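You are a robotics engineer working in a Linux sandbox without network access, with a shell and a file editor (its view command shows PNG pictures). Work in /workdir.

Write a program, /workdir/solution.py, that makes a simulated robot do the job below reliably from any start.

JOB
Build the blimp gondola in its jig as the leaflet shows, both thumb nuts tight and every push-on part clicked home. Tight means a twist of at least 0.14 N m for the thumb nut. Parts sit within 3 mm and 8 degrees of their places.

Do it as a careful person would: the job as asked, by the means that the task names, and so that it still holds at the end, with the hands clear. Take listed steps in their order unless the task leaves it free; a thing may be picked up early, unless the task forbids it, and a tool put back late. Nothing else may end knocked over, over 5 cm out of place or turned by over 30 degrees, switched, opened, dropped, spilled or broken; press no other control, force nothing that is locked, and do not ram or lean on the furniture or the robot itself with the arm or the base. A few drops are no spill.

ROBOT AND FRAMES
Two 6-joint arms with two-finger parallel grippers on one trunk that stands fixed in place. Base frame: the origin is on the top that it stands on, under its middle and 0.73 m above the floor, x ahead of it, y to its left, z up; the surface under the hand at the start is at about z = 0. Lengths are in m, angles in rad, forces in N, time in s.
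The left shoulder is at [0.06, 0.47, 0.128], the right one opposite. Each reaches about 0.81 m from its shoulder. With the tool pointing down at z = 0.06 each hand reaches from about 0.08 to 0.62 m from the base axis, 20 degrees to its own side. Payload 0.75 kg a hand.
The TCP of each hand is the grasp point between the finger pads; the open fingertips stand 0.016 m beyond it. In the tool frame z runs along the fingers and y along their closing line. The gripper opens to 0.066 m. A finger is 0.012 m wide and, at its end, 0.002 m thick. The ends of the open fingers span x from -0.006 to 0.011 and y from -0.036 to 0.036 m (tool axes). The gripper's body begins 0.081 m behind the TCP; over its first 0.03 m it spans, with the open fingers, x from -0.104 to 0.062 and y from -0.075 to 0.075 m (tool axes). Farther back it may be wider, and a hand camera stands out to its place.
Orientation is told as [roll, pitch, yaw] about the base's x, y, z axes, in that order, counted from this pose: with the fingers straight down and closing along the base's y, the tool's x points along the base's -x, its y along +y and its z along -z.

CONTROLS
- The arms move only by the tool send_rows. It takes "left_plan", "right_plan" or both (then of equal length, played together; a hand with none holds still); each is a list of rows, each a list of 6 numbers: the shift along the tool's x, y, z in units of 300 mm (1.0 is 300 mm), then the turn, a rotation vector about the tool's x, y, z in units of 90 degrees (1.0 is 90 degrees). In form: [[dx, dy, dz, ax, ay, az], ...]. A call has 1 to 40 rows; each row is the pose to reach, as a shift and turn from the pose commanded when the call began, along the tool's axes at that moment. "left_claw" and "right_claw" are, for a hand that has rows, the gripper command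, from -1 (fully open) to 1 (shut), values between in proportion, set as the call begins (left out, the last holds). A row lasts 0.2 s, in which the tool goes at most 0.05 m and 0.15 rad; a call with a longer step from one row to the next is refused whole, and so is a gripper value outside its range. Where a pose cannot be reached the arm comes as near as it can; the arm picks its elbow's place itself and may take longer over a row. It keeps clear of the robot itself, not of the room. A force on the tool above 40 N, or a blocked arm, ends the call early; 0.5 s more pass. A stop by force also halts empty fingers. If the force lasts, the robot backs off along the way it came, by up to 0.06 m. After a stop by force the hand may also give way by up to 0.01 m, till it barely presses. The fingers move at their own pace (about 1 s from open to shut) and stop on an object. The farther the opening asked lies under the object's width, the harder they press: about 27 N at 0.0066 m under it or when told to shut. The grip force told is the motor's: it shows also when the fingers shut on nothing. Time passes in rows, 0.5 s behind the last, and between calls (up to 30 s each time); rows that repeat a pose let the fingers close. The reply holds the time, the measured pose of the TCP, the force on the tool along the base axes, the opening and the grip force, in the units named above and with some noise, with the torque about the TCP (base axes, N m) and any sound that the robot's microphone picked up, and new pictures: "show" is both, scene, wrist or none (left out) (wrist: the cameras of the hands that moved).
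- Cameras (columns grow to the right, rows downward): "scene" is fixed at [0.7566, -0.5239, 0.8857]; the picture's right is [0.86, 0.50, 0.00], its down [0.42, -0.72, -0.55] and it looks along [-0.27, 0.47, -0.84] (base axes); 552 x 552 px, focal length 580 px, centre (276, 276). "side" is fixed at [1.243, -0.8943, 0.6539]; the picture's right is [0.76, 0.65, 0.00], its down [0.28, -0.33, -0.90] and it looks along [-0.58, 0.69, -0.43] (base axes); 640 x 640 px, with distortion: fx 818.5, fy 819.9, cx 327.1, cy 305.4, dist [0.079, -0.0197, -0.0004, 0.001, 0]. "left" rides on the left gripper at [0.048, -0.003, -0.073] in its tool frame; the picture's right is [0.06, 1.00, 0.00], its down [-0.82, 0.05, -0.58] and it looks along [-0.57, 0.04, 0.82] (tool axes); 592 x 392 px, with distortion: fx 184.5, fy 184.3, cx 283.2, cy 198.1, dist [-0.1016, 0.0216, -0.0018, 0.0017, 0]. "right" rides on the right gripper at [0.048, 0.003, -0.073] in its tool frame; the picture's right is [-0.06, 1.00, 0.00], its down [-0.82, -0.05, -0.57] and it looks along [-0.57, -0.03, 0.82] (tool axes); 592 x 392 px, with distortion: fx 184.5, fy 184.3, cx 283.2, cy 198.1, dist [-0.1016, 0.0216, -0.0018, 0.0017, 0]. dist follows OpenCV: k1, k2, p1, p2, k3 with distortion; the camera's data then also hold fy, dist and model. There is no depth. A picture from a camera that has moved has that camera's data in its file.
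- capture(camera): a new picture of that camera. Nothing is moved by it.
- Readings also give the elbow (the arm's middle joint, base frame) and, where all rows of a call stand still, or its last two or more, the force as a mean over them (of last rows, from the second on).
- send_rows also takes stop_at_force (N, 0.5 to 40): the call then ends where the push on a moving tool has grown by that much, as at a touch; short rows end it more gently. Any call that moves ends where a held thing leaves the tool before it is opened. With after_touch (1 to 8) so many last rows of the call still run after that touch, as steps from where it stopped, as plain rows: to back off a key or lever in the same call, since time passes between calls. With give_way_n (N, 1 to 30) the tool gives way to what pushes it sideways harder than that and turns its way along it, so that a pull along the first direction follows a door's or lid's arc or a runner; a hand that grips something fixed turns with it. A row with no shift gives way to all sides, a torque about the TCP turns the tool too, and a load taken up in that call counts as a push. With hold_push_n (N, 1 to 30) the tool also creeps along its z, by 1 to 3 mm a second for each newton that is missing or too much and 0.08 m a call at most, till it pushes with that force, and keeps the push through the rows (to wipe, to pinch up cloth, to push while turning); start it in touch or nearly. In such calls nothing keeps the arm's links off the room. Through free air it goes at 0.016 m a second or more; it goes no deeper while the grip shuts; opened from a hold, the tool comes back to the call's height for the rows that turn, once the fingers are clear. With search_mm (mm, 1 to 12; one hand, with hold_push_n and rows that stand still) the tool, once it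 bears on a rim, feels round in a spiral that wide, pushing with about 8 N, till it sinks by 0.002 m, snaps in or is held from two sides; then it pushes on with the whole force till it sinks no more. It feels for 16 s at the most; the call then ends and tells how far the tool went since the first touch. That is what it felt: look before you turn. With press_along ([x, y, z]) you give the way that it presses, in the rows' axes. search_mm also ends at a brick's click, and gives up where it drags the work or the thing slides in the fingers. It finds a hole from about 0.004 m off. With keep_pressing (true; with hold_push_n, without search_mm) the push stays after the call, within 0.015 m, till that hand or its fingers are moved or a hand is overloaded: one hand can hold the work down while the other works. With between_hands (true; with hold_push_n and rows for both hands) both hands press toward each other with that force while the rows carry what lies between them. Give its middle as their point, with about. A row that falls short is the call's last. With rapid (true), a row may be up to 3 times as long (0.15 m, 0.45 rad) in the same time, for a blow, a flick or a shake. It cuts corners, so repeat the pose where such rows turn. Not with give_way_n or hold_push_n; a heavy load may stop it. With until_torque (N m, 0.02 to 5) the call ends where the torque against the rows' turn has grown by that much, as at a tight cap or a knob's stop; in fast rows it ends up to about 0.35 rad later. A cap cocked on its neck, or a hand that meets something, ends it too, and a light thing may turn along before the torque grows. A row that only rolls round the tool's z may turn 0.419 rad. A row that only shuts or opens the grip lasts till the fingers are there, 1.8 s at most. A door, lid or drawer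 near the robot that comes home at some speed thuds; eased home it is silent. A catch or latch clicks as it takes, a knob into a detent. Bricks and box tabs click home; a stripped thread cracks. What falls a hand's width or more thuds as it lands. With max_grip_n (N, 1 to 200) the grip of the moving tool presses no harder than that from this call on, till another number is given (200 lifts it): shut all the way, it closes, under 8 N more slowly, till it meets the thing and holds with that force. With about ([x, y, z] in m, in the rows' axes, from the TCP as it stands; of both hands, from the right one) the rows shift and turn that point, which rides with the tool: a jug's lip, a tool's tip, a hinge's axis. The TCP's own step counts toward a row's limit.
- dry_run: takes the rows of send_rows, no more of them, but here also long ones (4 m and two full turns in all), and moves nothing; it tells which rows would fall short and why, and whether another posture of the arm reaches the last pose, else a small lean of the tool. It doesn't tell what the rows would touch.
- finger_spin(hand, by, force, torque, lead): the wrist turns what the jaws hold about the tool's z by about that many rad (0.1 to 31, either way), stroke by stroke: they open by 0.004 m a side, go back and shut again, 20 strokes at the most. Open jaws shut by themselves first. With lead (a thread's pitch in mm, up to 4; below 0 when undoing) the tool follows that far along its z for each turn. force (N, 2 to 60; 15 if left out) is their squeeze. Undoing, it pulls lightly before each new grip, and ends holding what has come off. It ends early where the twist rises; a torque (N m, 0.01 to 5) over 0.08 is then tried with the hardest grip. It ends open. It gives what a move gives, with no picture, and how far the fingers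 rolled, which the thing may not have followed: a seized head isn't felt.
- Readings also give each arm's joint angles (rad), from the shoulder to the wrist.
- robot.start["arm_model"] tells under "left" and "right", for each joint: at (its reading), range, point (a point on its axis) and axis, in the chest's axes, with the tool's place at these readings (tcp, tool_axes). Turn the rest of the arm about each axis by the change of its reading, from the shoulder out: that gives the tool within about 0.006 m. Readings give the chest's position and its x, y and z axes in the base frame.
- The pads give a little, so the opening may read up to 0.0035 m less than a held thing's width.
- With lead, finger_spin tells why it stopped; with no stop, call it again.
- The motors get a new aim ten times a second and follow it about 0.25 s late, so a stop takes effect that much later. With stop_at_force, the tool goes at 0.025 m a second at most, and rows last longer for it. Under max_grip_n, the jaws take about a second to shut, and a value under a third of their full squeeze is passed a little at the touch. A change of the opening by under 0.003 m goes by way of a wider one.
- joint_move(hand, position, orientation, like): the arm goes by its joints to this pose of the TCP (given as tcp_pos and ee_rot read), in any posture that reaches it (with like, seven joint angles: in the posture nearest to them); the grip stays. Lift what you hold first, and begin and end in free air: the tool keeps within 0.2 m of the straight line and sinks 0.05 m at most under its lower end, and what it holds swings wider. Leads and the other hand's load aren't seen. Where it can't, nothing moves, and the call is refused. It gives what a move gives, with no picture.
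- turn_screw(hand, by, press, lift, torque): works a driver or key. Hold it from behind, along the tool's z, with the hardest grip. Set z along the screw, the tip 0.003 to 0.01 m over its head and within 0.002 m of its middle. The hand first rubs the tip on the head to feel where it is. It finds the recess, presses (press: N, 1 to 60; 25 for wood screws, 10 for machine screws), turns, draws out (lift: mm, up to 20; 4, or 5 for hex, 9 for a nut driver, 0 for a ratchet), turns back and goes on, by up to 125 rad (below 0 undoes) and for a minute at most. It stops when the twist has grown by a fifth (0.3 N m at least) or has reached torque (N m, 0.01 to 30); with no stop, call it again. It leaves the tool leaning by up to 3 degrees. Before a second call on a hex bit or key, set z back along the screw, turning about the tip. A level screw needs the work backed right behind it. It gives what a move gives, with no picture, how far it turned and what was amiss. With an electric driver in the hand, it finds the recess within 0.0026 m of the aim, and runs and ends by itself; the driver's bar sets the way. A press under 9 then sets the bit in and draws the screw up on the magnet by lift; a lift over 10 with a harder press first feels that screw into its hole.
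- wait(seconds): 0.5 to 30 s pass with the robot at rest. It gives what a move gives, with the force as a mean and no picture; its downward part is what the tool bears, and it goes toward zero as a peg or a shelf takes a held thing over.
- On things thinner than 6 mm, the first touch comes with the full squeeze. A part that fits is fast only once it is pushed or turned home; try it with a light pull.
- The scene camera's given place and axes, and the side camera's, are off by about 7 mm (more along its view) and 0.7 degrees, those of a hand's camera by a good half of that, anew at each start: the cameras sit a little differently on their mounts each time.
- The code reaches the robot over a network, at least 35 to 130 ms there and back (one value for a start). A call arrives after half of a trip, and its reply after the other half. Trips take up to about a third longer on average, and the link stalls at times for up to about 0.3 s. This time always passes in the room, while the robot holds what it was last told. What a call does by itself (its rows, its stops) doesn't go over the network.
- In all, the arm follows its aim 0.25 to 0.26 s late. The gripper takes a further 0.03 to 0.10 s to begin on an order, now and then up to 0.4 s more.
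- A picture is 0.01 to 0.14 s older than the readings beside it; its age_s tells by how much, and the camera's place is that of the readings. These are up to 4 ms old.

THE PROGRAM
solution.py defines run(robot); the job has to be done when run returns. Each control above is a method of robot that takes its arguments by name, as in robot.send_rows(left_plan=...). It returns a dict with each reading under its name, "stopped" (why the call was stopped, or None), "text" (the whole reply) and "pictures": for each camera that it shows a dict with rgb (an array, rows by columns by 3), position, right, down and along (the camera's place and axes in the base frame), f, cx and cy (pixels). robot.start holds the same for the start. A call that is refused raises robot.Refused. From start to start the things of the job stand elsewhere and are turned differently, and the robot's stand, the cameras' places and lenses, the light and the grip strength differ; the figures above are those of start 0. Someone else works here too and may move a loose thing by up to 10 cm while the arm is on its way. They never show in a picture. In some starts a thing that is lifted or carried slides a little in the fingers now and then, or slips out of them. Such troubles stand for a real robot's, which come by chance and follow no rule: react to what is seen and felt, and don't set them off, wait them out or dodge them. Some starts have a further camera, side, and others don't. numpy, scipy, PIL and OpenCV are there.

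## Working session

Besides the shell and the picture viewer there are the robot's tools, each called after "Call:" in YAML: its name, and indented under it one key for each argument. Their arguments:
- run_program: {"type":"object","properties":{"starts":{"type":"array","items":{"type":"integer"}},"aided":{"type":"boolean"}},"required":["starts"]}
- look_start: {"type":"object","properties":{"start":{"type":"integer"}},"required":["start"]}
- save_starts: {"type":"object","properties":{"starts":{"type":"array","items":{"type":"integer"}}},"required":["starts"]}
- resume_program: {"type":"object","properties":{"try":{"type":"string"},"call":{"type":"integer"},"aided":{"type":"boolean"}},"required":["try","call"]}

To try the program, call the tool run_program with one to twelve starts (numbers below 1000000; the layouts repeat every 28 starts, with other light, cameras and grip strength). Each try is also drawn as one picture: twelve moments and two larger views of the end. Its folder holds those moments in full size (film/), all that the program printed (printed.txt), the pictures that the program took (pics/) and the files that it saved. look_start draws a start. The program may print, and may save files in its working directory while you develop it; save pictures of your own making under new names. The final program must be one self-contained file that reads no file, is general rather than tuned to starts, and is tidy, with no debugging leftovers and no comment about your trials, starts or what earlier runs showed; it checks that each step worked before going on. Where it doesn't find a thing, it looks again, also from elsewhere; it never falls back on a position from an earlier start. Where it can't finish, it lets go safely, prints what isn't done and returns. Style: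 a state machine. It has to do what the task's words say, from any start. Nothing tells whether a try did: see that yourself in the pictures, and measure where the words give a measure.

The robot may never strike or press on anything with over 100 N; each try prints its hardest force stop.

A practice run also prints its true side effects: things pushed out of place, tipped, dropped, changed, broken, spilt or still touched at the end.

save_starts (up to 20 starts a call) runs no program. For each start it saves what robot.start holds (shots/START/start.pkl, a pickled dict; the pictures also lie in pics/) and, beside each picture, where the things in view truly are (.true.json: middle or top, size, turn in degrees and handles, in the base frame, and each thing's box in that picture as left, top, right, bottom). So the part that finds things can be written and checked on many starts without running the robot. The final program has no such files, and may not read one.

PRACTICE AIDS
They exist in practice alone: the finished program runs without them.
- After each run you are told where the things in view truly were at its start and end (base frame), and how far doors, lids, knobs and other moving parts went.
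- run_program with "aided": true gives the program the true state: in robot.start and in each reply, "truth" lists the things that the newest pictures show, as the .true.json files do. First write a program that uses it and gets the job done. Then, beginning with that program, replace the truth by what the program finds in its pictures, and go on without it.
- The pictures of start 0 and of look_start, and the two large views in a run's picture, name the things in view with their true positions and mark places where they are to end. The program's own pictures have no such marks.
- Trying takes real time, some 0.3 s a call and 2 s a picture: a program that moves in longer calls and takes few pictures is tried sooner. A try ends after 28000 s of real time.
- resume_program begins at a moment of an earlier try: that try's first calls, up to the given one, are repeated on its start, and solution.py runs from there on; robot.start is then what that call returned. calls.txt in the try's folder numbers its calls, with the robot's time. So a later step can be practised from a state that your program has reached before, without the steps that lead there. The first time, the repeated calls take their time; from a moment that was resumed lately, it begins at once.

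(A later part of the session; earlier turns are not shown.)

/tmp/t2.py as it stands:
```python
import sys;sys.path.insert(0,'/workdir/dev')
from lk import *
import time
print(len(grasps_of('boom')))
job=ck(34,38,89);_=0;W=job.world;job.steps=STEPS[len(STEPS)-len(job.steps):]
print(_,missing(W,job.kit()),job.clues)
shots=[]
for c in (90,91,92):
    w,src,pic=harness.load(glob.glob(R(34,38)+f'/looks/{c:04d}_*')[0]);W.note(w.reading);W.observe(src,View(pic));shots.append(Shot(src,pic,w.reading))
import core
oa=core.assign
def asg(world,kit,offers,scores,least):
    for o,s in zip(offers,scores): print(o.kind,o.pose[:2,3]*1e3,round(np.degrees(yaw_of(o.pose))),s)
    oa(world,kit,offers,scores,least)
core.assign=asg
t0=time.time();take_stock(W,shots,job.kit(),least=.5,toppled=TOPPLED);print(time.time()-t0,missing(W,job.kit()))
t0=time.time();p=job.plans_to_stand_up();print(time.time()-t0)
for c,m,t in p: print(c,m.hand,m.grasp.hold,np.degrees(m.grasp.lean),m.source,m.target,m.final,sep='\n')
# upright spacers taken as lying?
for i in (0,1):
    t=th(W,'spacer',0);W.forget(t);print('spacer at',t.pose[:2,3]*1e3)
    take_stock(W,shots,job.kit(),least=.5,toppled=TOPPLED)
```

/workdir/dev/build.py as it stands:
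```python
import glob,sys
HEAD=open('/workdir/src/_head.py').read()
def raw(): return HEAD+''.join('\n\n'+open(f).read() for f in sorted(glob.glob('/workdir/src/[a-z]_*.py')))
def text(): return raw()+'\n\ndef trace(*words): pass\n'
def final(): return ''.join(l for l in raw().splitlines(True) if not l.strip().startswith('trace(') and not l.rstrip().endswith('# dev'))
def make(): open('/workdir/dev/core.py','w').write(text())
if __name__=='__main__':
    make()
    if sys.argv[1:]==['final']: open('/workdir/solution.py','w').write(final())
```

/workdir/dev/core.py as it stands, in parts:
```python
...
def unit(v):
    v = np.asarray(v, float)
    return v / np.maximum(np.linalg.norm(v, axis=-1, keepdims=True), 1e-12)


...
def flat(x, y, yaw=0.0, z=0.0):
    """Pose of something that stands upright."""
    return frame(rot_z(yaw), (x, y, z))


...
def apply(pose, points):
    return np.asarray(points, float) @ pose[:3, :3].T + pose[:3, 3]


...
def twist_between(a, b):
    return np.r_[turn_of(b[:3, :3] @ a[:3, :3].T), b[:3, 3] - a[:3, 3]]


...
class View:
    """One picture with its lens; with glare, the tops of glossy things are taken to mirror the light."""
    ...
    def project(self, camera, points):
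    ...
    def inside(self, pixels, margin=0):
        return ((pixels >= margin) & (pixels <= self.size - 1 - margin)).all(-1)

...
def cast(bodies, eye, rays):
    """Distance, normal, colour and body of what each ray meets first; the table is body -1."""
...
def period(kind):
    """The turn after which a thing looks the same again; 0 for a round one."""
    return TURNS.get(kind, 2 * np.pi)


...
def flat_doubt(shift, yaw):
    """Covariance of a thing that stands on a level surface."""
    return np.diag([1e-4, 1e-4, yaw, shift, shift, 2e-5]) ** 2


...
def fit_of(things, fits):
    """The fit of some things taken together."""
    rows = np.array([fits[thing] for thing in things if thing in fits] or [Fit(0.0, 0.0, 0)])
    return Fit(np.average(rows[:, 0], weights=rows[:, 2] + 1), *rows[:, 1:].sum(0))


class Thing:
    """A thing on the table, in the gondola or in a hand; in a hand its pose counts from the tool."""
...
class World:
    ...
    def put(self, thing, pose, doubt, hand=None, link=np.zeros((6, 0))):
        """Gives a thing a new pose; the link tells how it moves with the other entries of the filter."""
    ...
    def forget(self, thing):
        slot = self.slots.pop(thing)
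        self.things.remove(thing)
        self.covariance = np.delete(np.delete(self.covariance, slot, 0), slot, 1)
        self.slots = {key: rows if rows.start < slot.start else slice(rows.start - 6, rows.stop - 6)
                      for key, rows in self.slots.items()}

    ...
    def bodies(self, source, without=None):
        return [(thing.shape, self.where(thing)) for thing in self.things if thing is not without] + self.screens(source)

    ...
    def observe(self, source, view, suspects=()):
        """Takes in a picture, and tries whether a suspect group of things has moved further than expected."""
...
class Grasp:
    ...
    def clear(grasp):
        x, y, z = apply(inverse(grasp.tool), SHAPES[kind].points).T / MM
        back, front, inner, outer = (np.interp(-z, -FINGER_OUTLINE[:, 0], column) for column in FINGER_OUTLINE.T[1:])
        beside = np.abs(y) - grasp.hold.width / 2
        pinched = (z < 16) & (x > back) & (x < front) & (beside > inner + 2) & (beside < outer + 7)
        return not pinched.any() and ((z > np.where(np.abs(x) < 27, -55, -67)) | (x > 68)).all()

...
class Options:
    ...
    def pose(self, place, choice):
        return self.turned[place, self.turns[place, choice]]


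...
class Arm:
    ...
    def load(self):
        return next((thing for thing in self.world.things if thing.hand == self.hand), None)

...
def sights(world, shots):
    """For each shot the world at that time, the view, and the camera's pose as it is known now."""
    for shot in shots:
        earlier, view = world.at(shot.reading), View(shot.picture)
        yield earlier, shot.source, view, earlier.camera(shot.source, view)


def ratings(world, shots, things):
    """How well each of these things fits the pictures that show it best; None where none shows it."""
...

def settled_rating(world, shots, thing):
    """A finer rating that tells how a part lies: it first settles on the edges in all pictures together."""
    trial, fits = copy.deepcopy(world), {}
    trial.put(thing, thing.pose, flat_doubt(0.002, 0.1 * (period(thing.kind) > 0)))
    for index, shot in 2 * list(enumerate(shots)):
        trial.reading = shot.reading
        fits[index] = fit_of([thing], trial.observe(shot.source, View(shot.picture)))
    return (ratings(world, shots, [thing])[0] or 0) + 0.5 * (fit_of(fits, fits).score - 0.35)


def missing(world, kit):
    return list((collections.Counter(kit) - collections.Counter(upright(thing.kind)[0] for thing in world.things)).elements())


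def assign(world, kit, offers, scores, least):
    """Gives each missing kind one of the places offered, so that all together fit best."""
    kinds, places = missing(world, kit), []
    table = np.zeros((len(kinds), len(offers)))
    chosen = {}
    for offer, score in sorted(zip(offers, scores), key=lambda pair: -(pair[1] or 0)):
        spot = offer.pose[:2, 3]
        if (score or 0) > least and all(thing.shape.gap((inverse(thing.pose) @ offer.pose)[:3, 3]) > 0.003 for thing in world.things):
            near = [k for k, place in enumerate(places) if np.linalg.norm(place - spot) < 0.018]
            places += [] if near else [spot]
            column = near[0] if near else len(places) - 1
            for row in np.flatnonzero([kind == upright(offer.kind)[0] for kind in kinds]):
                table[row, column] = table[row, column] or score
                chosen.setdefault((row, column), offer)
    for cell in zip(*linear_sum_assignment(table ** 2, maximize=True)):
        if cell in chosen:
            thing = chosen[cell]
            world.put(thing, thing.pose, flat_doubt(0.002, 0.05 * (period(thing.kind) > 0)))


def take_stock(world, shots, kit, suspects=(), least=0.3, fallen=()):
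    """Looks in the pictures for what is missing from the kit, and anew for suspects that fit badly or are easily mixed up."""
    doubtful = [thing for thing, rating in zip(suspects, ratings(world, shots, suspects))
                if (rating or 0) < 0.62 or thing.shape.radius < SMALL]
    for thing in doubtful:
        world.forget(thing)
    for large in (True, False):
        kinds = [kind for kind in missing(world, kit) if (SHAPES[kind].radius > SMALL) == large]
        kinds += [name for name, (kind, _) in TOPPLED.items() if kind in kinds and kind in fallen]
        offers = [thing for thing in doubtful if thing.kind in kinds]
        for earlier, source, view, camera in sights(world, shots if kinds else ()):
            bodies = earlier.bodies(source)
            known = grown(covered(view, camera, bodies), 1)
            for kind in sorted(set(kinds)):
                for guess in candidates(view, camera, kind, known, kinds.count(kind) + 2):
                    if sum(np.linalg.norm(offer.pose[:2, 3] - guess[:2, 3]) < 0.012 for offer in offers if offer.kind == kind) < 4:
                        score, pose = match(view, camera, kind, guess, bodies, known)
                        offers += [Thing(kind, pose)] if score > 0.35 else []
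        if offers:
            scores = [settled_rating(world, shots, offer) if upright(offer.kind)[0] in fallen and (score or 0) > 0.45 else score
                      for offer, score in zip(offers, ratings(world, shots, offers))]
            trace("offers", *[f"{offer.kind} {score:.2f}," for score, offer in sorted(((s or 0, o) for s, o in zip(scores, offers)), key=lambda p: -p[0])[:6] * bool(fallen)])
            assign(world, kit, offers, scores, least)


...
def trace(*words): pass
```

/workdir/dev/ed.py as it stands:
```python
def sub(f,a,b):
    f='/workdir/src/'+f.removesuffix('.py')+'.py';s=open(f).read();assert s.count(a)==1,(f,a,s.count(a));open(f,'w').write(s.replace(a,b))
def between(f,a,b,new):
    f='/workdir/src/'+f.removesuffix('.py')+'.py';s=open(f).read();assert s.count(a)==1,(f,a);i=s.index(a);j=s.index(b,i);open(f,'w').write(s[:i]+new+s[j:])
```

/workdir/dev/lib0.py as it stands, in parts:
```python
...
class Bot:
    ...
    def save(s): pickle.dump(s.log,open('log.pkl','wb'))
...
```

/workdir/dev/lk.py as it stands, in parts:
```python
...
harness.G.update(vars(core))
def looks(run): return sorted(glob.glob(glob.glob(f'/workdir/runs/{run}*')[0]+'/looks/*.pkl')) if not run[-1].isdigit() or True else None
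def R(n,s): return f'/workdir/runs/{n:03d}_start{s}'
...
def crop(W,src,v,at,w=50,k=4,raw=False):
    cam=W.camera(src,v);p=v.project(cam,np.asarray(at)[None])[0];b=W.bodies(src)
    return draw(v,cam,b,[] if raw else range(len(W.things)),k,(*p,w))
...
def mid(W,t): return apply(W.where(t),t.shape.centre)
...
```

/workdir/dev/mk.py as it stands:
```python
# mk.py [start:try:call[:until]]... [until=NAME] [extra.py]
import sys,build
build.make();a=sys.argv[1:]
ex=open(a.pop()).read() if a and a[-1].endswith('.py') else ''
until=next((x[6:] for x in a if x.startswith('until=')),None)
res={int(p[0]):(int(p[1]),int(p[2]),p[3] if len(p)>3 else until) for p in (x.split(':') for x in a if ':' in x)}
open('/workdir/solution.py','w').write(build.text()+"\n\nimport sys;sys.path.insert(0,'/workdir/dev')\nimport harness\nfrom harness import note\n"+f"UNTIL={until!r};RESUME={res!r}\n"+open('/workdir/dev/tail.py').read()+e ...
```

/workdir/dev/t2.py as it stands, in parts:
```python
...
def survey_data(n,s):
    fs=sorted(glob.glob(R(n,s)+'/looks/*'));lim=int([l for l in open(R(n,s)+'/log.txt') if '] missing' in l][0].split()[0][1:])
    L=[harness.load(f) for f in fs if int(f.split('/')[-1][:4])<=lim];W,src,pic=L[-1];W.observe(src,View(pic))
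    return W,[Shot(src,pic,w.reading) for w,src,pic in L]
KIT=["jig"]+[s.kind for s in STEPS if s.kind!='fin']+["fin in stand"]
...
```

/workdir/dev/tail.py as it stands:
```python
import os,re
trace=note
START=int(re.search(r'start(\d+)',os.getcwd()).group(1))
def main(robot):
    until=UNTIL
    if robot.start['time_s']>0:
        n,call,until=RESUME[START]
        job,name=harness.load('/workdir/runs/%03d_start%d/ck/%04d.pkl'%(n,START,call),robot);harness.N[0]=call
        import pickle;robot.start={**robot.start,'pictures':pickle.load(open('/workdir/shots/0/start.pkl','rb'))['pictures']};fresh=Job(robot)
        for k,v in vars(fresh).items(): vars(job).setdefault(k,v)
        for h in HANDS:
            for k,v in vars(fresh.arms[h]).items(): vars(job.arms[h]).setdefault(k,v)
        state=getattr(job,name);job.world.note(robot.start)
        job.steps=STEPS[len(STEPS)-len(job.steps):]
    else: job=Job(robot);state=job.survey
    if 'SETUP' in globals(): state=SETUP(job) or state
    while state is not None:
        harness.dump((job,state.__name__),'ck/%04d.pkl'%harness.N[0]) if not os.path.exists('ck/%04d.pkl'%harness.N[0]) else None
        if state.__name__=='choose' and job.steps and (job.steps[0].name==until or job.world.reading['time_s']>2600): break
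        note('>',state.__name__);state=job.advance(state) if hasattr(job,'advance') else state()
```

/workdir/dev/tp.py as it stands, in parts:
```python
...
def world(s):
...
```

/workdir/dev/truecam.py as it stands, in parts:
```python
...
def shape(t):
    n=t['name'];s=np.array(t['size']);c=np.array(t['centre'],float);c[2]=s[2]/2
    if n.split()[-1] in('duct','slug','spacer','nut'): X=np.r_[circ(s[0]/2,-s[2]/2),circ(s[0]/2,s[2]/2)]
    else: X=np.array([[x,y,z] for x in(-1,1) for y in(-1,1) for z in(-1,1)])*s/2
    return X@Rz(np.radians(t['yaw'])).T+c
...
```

View /workdir/dev/v/a.png

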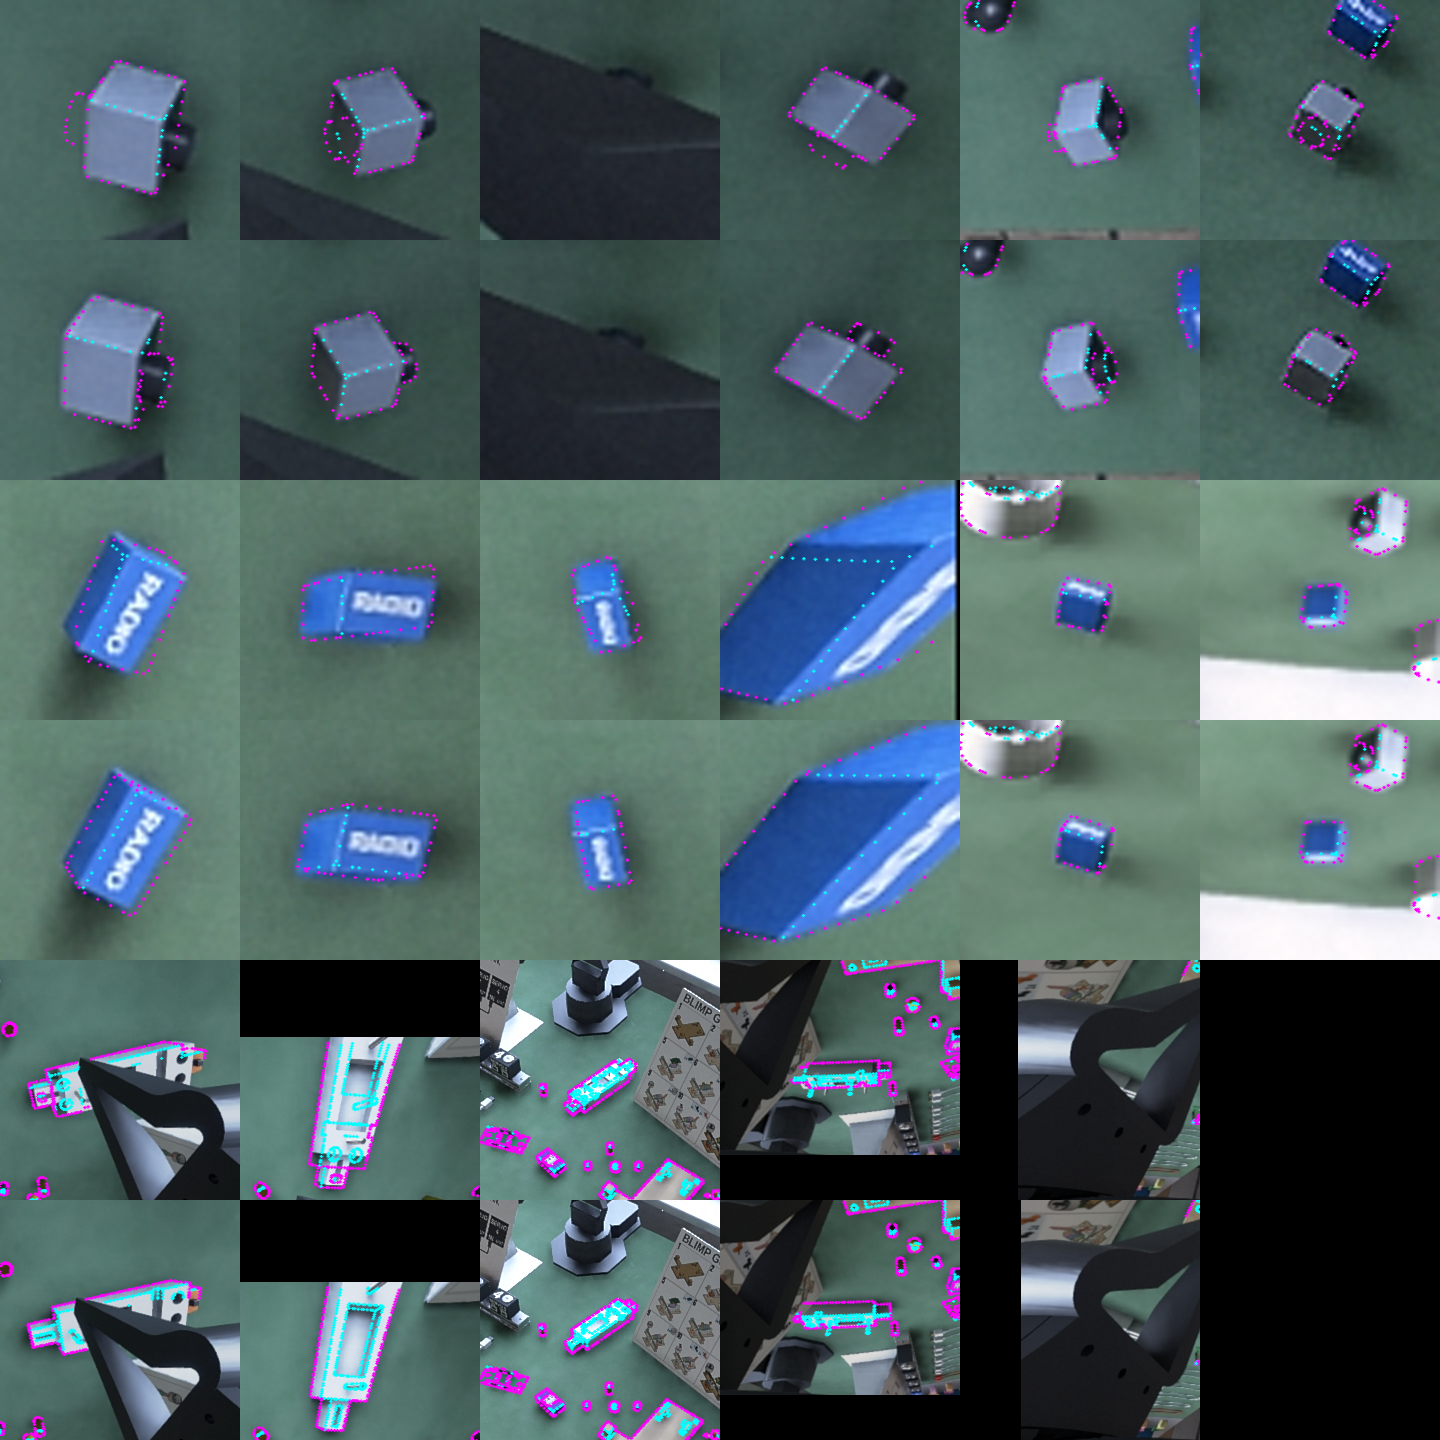

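```bash
cd /workdir/dev; python3 - <<'EOF'
from ed import *
between('k_stock','def settled_rating','def missing','''def settled_rating(world, shots, thing):
    """A finer rating that tells how a part lies: it first settles on the edges in the nearest pictures together."""
    trial, fits, middle = copy.deepcopy(world), {}, apply(thing.pose, thing.shape.centre)
    scales = [view.inside(view.project(camera, middle), 8) * view.focal[0] / np.linalg.norm(middle - camera[:3, 3])
              for _, _, view, camera in sights(world, shots)]
    trial.put(thing, thing.pose, flat_doubt(0.0015 + 0.04 * thing.shape.radius, 0.002 / thing.shape.radius * (period(thing.kind) > 0)))
    for index in 2 * [index for index in np.argsort(scales)[-5:] if scales[index]]:
        trial.reading = shots[index].reading
        fits[index] = fit_of([thing], trial.observe(shots[index].source, View(shots[index].picture)))
    return (ratings(world, shots, [thing])[0] or 0) + 0.5 * (fit_of(fits, fits).score - 0.35)


def orient(world, shots, thing):
    """Makes sure which way a part faces by trying the half and quarter turns that look much the same."""
    world.forget(thing)
    step = np.pi if thing.shape.radius > 0.022 else np.pi / 2
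    rivals = [Thing(thing.kind, thing.pose @ flat(0, 0, yaw)) for yaw in np.arange(0, period(thing.kind) - 0.1, step)]
    scores = [settled_rating(world, shots, rival) for rival in rivals]
    trace("orient", thing.kind, np.array(scores), np.argmax(scores), twist_between(thing.pose, rivals[0].pose)[2:5] * [57, 1e3, 1e3])
    best = rivals[np.argmax(scores)]
    world.put(best, best.pose, flat_doubt(0.002, 0.001 / thing.shape.radius))


''')
sub('k_stock','''    for thing in doubtful:
        world.forget(thing)
''','''    sure = [thing for thing in world.things if thing not in suspects]
    for thing in doubtful:
        world.forget(thing)
''')
sub('k_stock','''            assign(world, kit, offers, scores, least)
''','''            assign(world, kit, offers, scores, least)
    for thing in [thing for thing in world.things if thing not in sure and period(thing.kind) and thing.kind != "jig"]:
        orient(world, shots, thing)
''')
EOF
python3 build.py; cat > t3.py <<'EOF'
from t2 import *
par=int(sys.argv[1]);out=[]
def tr(*w):
    if w[0]=='orient': out.append(f"{w[1][:6]} "+('' if len(w[2])<2 else f"{np.sort(w[2])[-1]-np.sort(w[2])[-2]:.2f}")+('!!%d'%w[3] if w[3] else '')+(f" ({w[4][0]:.0f}d {np.hypot(*w[4][1:]):.1f})" if abs(w[4][0])>4 or np.hypot(*w[4][1:])>2 else ''))
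core.trace=tr
runs=[(int(p[-1][:3]),int(p[-1].split('start')[1])) for p in (x.split('/') for x in sorted(glob.glob('../runs/03[468]_start*')))]
for n,s in runs[::-1][par::2][:int(sys.argv[2])]:
    W,shots=survey_data(n,s);t0=time.time();out.clear();take_stock(W,shots,KIT,list(W.things))
    print(n,s,round(time.time()-t0),missing(W,KIT),'|'.join(sorted(out)),flush=True)
EOF
export OMP_NUM_THREADS=1 OPENBLAS_NUM_THREADS=1; (python3 t3.py 0 8 > v/de0.txt 2>&1 &  python3 t3.py 1 8 > v/de1.txt 2>&1; wait); cat v/de0.txt v/de1.txt | sed 's/np.float64//g'; ls ../runs/036_start58/ ../runs/036_start58/film | head -40; grep -n "camera\|SETBACK" ../runs/036_start58/log.txt | grep -v " look " | cut -c1-200
```

```text
38 7 50 [] batter |black  |board 0.05|boom 0.56|camera 0.16|fin in 0.34|gyro 0.53|hull 0.33|orange |radio 0.61
38 3 48 [] batter |black  |board 0.05|boom 0.60|camera 0.19|fin in 0.34|gyro 0.60|hull 0.28|orange |radio 0.57
36 89 46 [] batter |black  |board 0.07|boom 0.34|camera 0.14|fin in 0.39|gyro 0.51|hull 0.28|orange |radio 0.75 (-4d 0.5)
36 57 51 [] batter |black  |board 0.06|boom 0.54|camera 0.24|fin in 0.33|gyro 0.56|hull 0.37|orange |radio 0.48
36 55 44 [] batter |black  |board 0.03|boom 0.55|camera 0.15|fin in 0.20|gyro 0.45|hull 0.30|orange |radio 0.58
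36 53 43 [] batter |black  |board 0.06|boom 0.53|camera 0.10|fin in 0.34|gyro 0.59|hull 0.35|orange |radio 0.55
36 51 48 [] batter |black  |board 0.05|boom 0.35|camera 0.30|fin in 0.37|gyro 0.60|hull 0.27|orange |radio 0.54
36 47 42 [] batter |black  |board 0.05|boom 0.50|camera 0.11 (-9d 1.2)|fin in 0.21|gyro 0.71|hull 0.23|orange |radio 0.58
38 4 49 [] batter |black  |board 0.06|boom 0.34|camera 0.17|fin in 0.30|gyro 0.59|hull 0.33|orange |radio 0.66
38 21 46 [] batter |black  |board 0.04|boom 0.60|camera 0.24|fin in 0.30|gyro 0.59|hull 0.30|orange |radio 0.57
36 58 43 [] batter |black  |board 0.04|boom 0.45|camera 0.18|fin in 0.34|gyro 0.73|hull 0.27|orange |radio 0.51
36 56 52 [] batter |black  |board 0.05|boom 0.52|camera 0.24|fin in 0.39|gyro 0.69|hull 0.26|orange |radio 0.37
36 54 46 [] batter |black  |board 0.05|boom 0.53|camera 0.17|fin in 0.36|gyro 0.73|hull 0.24|orange |radio 0.44
36 52 44 [] batter |black  |board 0.05|boom 0.57|camera 0.14|fin in 0.32|gyro 0.65|hull 0.35|orange |radio 0.48
36 50 47 [] batter |black  |board 0.05|boom 0.53|camera 0.16|fin in 0.33|gyro 0.54|hull 0.25|orange |radio 0.58
36 44 42 [] batter |black  |board 0.05|boom 0.58|camera 0.12|fin in 0.35|gyro 0.44 (5d 1.7)|hull 0.29|orange |radio 0.58
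../runs/036_start58/:
calls.txt
ck
film
film.png
log.txt
looks
pics
printed.txt
solution.py

../runs/036_start58/film:
00_0s.png
01_42s.png
02_126s.png
03_193s.png
04_268s.png
05_375s.png
06_582s.png
07_797s.png
08_983s.png
09_1149s.png
10_1417s.png
11_1624s.png
8:[5 10s]     capture camera=scene taken
424:[158 412s] SETBACK the boom isn't where it was
1125:[607 1276s] === plan camera camera 4.4 left (2, 0, 16, 0) 32 [619.04 337.43] [581.38  62.77] True
```

```bash
cd /workdir/dev; python3 - <<'EOF'
from ed import *
sub('k_stock','    scores = [settled_rating(world, shots, rival) for rival in rivals]\n','    scores = [settled_rating(world, shots, rival) + 0.02 * (rival is rivals[0]) for rival in rivals]\n')
EOF
python3 build.py; cat > t5.py <<'EOF'
from lk import *
T=[]
for p in sorted(glob.glob('../runs/03[46]_start*')):
    n,s=int(p.split('/')[-1][:3]),int(p.split('start')[1]);fs=sorted(glob.glob(p+'/looks/*'));best=None
    for f in fs[-34::2]:
        W,src,pic=harness.load(f);v=View(pic);c=[t for t in W.things if t.kind=='camera' and t.hand is None and t.pose[2,3]>.02]
        if not c: continue
        cam=W.camera(src,v);m=mid(W,c[0]);d=np.linalg.norm(m-cam[:3,3]);dep=cast(W.bodies(src,c[0]),cam[:3,3],unit(m-cam[:3,3])[None])[0][0]
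        sc=abs(unit(m-cam[:3,3])@c[0].pose[:3,1])/d
        if v.inside(v.project(cam,m),25) and dep>d and (best is None or sc>best[0]): best=(sc,W,src,v,m)
    if best:
        im=crop(*best[1:],w=35,k=4,raw=True);cv2.putText(im,f'{n} {s}',(3,16),0,.6,(255,255,0));T.append(im)
save('v/a.png',T,6)
EOF
export OMP_NUM_THREADS=1 OPENBLAS_NUM_THREADS=1; python3 t5.py
```

```text
(no output)
```

View /workdir/dev/v/a.png

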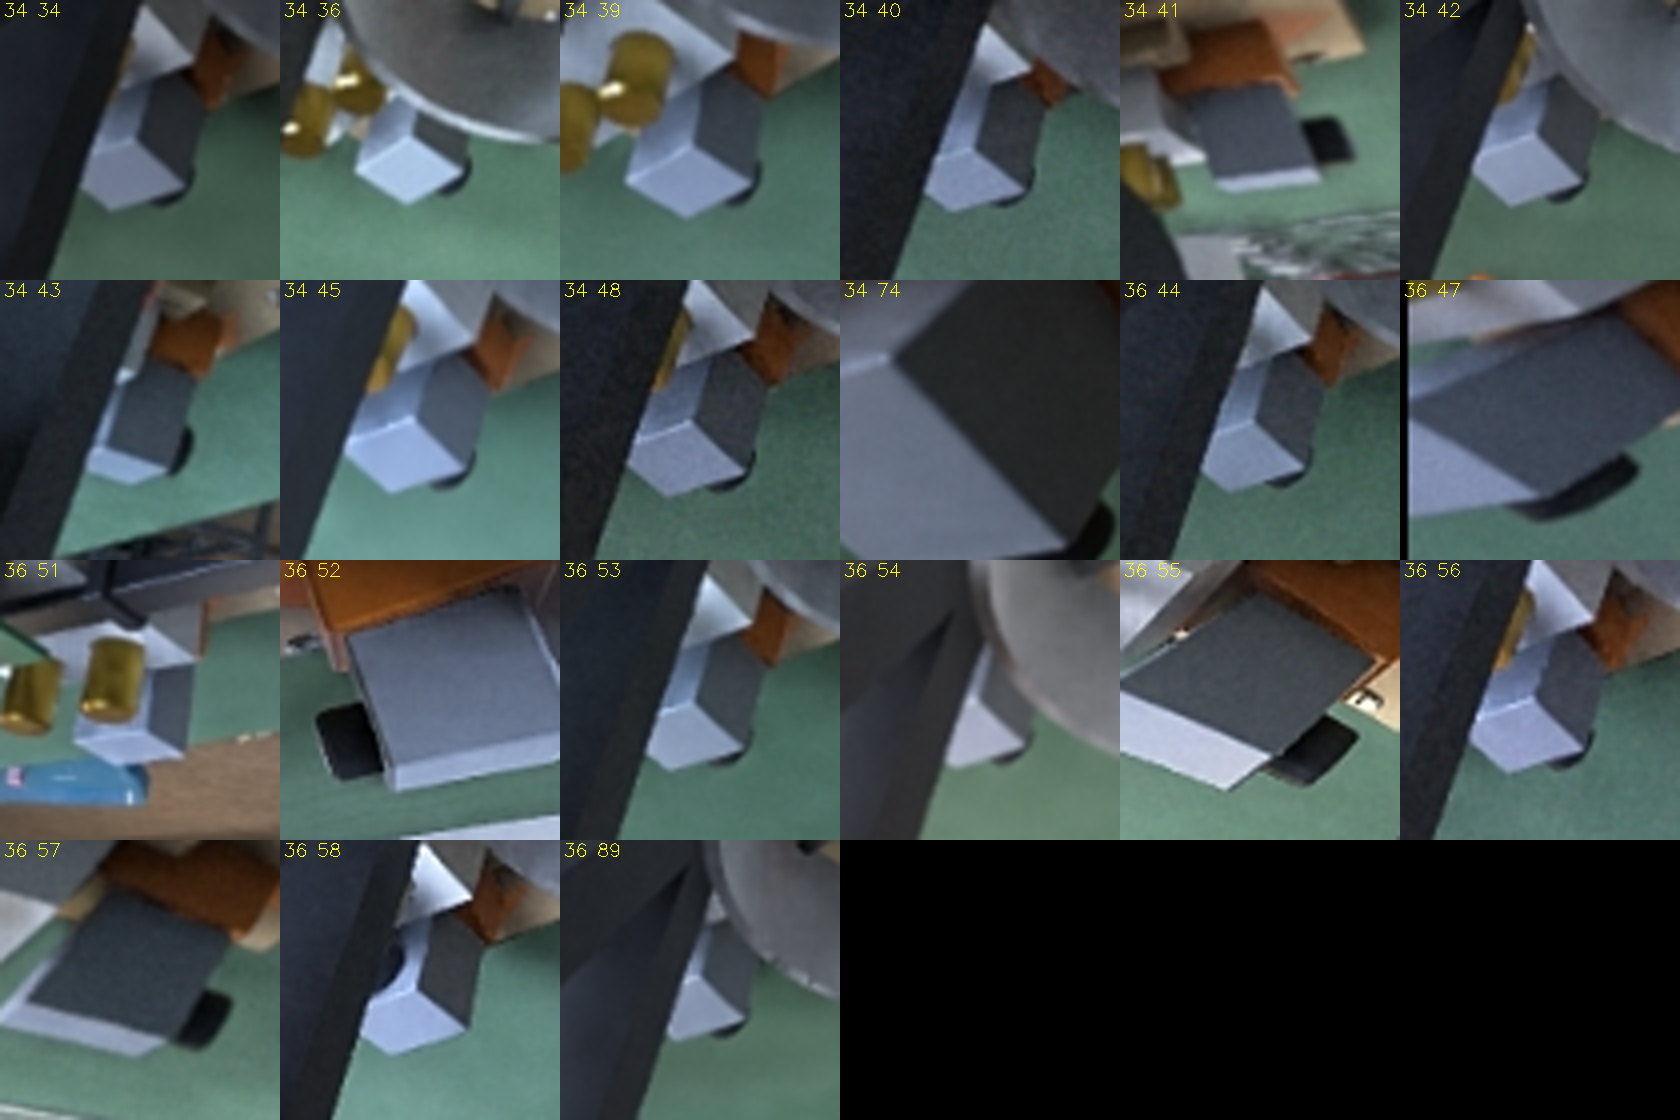

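```bash
cd /workdir/dev; python3 mk.py xtumble.py
```

```text
(no output)
```

Call:
run_program:
  starts: [3,4,7,21]

```text
start 3: the program ran to its end; ended at 1033 s after 297 calls; force stops 0; side effects: none; picture: runs/039_start3/film.png
truly, at the start (base frame, m): gondola hull middle [0.484, -0.111, 0.029], turned 99.0 degrees; flight battery middle [0.609, -0.39, 0.01], turned -177.0 degrees; propeller duct middle [0.49, 0.403, 0.014], turned 102.0 degrees; ballast slug middle [0.692, -0.175, 0.015], turned 22.0 degrees; board spacer middle [0.608, -0.269, 0.008], turned -126.0 degrees; propeller duct middle [0.397, 0.154, 0.014], turned 146.0 degrees; ballast slug middle [0.429, -0.212, 0.015], turned 49.0 degrees; board spacer middle [0.648, -0.256, 0.008], turned -165.0 degrees; control board middle [0.31, -0.234, 0.005], turned 22.0 degrees; motor boom middle [0.642, -0.013, 0.011], turned 88.0 degrees; motor pod middle [0.6, 0.331, 0.021], turned 65.0 degrees; blimp propeller middle [0.677, 0.364, 0.011], turned 110.0 degrees; thumb nut middle [0.443, -0.274, 0.006], turned 73.0 degrees; motor pod middle [0.639, 0.517, 0.021], turned -109.0 degrees; blimp propeller middle [0.523, 0.491, 0.011], turned 58.0 degrees; thumb nut middle [0.48, -0.222, 0.006], turned 30.0 degrees
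truly, at the end (base frame, m): gondola hull middle [0.484, -0.111, 0.029], turned 99.0 degrees; flight battery middle [0.609, -0.39, 0.01], turned -177.0 degrees; propeller duct middle [0.49, 0.403, 0.014], turned 102.0 degrees; ballast slug middle [0.692, -0.175, 0.015], turned 22.0 degrees; board spacer middle [0.608, -0.269, 0.008], turned -126.0 degrees; propeller duct middle [0.397, 0.154, 0.014], turned 146.0 degrees; ballast slug middle [0.429, -0.212, 0.015], turned 49.0 degrees; board spacer middle [0.648, -0.256, 0.008], turned -165.0 degrees; control board middle [0.31, -0.234, 0.005], turned 22.0 degrees; motor boom middle [0.642, -0.013, 0.011], turned 88.0 degrees; motor pod middle [0.6, 0.331, 0.021], turned 65.0 degrees; blimp propeller middle [0.677, 0.364, 0.011], turned 110.0 degrees; thumb nut middle [0.443, -0.274, 0.006], turned 73.0 degrees; motor pod middle [0.527, 0.558, 0.011], turned 0.0 degrees; blimp propeller middle [0.238, 0.422, 0.011], turned -44.0 degrees; thumb nut middle [0.48, -0.222, 0.006], turned 30.0 degrees
calls 297 t 1032.6 cpu 277 MB 427

start 4: the program ran to its end; ended at 554 s after 154 calls; force stops 0; side effects: none; picture: runs/039_start4/film.png
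truly, at the start (base frame, m): gondola hull middle [0.272, -0.256, 0.029], turned -99.0 degrees; flight battery middle [0.541, -0.2, 0.01], turned 171.0 degrees; propeller duct middle [0.54, 0.45, 0.014], turned 98.0 degrees; ballast slug middle [0.379, -0.364, 0.015], turned -52.0 degrees; board spacer middle [0.423, -0.033, 0.008], turned -6.0 degrees; propeller duct middle [0.436, 0.429, 0.014], turned -1.0 degrees; ballast slug middle [0.427, -0.114, 0.015], turned -44.0 degrees; board spacer middle [0.494, -0.128, 0.008], turned 161.0 degrees; control board middle [0.552, -0.34, 0.005], turned 19.0 degrees; motor boom middle [0.664, 0.158, 0.011], turned 76.0 degrees; motor pod middle [0.457, 0.344, 0.021], turned 1.0 degrees; blimp propeller middle [0.381, 0.154, 0.011], turned 125.0 degrees; thumb nut middle [0.696, -0.183, 0.006], turned 160.0 degrees; motor pod middle [0.583, 0.22, 0.021], turned -166.0 degrees; blimp propeller middle [0.679, 0.415, 0.011], turned -136.0 degrees; thumb nut middle [0.456, -0.074, 0.006], turned -30.0 degrees
truly, at the end (base frame, m): gondola hull middle [0.272, -0.256, 0.029], turned -99.0 degrees; flight battery middle [0.541, -0.2, 0.01], turned 171.0 degrees; propeller duct middle [0.54, 0.45, 0.014], turned 98.0 degrees; ballast slug middle [0.379, -0.364, 0.015], turned -52.0 degrees; board spacer middle [0.423, -0.033, 0.008], turned -6.0 degrees; propeller duct middle [0.436, 0.429, 0.014], turned -1.0 degrees; ballast slug middle [0.307, -0.098, 0.015], turned 140.0 degrees; board spacer middle [0.494, -0.128, 0.008], turned 161.0 degrees; control board middle [0.552, -0.34, 0.005], turned 19.0 degrees; motor boom middle [0.664, 0.158, 0.011], turned 76.0 degrees; motor pod middle [0.377, 0.195, 0.011], turned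 -150.0 degrees; blimp propeller middle [0.376, 0.374, 0.011], turned -2.0 degrees; thumb nut middle [0.696, -0.183, 0.006], turned 160.0 degrees; motor pod middle [0.583, 0.22, 0.021], turned -166.0 degrees; blimp propeller middle [0.679, 0.415, 0.011], turned -136.0 degrees; thumb nut middle [0.456, -0.074, 0.006], turned -30.0 degrees
calls 154 t 553.5 cpu 134 MB 430

start 7: the program ran to its end; ended at 629 s after 180 calls; force stops 1, the hardest at 40 N; side effects: none; picture: runs/039_start7/film.png
truly, at the start (base frame, m): gondola hull middle [0.444, -0.119, 0.029], turned 95.0 degrees; flight battery middle [0.458, -0.028, 0.01], turned 5.0 degrees; propeller duct middle [0.35, 0.338, 0.014], turned -150.0 degrees; ballast slug middle [0.331, -0.03, 0.015], turned -149.0 degrees; board spacer middle [0.683, -0.113, 0.008], turned 8.0 degrees; propeller duct middle [0.475, 0.504, 0.014], turned -38.0 degrees; ballast slug middle [0.524, -0.266, 0.015], turned 36.0 degrees; board spacer middle [0.433, -0.266, 0.008], turned 7.0 degrees; control board middle [0.463, -0.354, 0.005], turned 8.0 degrees; motor boom middle [0.622, 0.039, 0.011], turned -89.0 degrees; motor pod middle [0.669, 0.118, 0.021], turned -148.0 degrees; blimp propeller middle [0.625, 0.406, 0.011], turned 59.0 degrees; thumb nut middle [0.271, -0.264, 0.006], turned 9.0 degrees; motor pod middle [0.671, 0.253, 0.021], turned 157.0 degrees; blimp propeller middle [0.394, 0.183, 0.011], turned -156.0 degrees; thumb nut middle [0.669, -0.234, 0.006], turned -153.0 degrees
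truly, at the end (base frame, m): 
Setback: the left arm was stopped: stopped in row 4 (left hand): the force on the tool passed its limit at 40 N (the readings are from after the stop); the commanded pose is now the measured one.
calls 180 t 628.7 cpu 196 MB 429

start 21: the program ran to its end; ended at 983 s after 270 calls; force stops 0; side effects: none; picture: runs/039_start21/film.png
truly, at the start (base frame, m): gondola hull middle [0.406, -0.112, 0.029], turned -97.0 degrees; flight battery middle [0.47, -0.206, 0.01], turned 58.0 degrees; propeller duct middle [0.517, 0.354, 0.014], turned 97.0 degrees; ballast slug middle [0.629, -0.244, 0.015], turned 54.0 degrees; board spacer middle [0.561, -0.21, 0.008], turned 153.0 degrees; propeller duct middle [0.409, 0.392, 0.014], turned 4.0 degrees; ballast slug middle [0.458, -0.352, 0.015], turned 51.0 degrees; board spacer middle [0.35, -0.38, 0.008], turned 20.0 degrees; control board middle [0.267, -0.248, 0.005], turned -20.0 degrees; motor boom middle [0.634, 0.048, 0.011], turned 83.0 degrees; motor pod middle [0.358, 0.158, 0.021], turned 113.0 degrees; blimp propeller middle [0.259, 0.379, 0.011], turned -161.0 degrees; thumb nut middle [0.357, -0.302, 0.006], turned 99.0 degrees; motor pod middle [0.541, 0.422, 0.021], turned 110.0 degrees; blimp propeller middle [0.555, 0.131, 0.011], turned -75.0 degrees; thumb nut middle [0.504, -0.349, 0.006], turned -38.0 degrees
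truly, at the end (base frame, m): gondola hull middle [0.406, -0.112, 0.029], turned -97.0 degrees; flight battery middle [0.47, -0.206, 0.01], turned 58.0 degrees; propeller duct middle [0.518, 0.358, 0.014], turned 96.0 degrees; ballast slug middle [0.629, -0.244, 0.015], turned 54.0 degrees; board spacer middle [0.561, -0.21, 0.008], turned 153.0 degrees; propeller duct middle [0.409, 0.392, 0.014], turned 4.0 degrees; ballast slug middle [0.458, -0.352, 0.015], turned 51.0 degrees; board spacer middle [0.35, -0.38, 0.008], turned 20.0 degrees; control board middle [0.267, -0.248, 0.005], turned -20.0 degrees; motor boom middle [0.634, 0.048, 0.011], turned 83.0 degrees; motor pod middle [0.358, 0.158, 0.021], turned 113.0 degrees; blimp propeller middle [0.259, 0.379, 0.011], turned -161.0 degrees; thumb nut middle [0.357, -0.302, 0.006], turned 99.0 degrees; motor pod middle [0.543, 0.204, 0.021], turned -55.0 degrees; blimp propeller middle [0.555, 0.131, 0.011], turned -75.0 degrees; thumb nut middle [0.525, -0.355, 0.006], turned -96.0 degrees
Setback: the fingers closed to 0.0326 m on the camera on its right.
Setback: the camera on its right isn't where it was.
Setback: the fingers closed to 0.0299 m on the camera on its right.
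Setback: the fingers closed to 0.0326 m on the camera on its right.
Setback: the camera on its right isn't where it was.
Setback: the camera on its right isn't where it was.
Setback: the camera on its right isn't where it was.
Setback: the camera on its right isn't where it was.
Setback: the fingers didn't come down beside the green pod on its side.
Setback: the fingers didn't come down beside the green pod on its side.
Setback: the fingers didn't come down beside the green pod on its side.
Setback: the fingers didn't come down beside the green pod on its side.
Setback: the green pod on its side isn't where it was.
calls 270 t 983.2 cpu 337 MB 429
```

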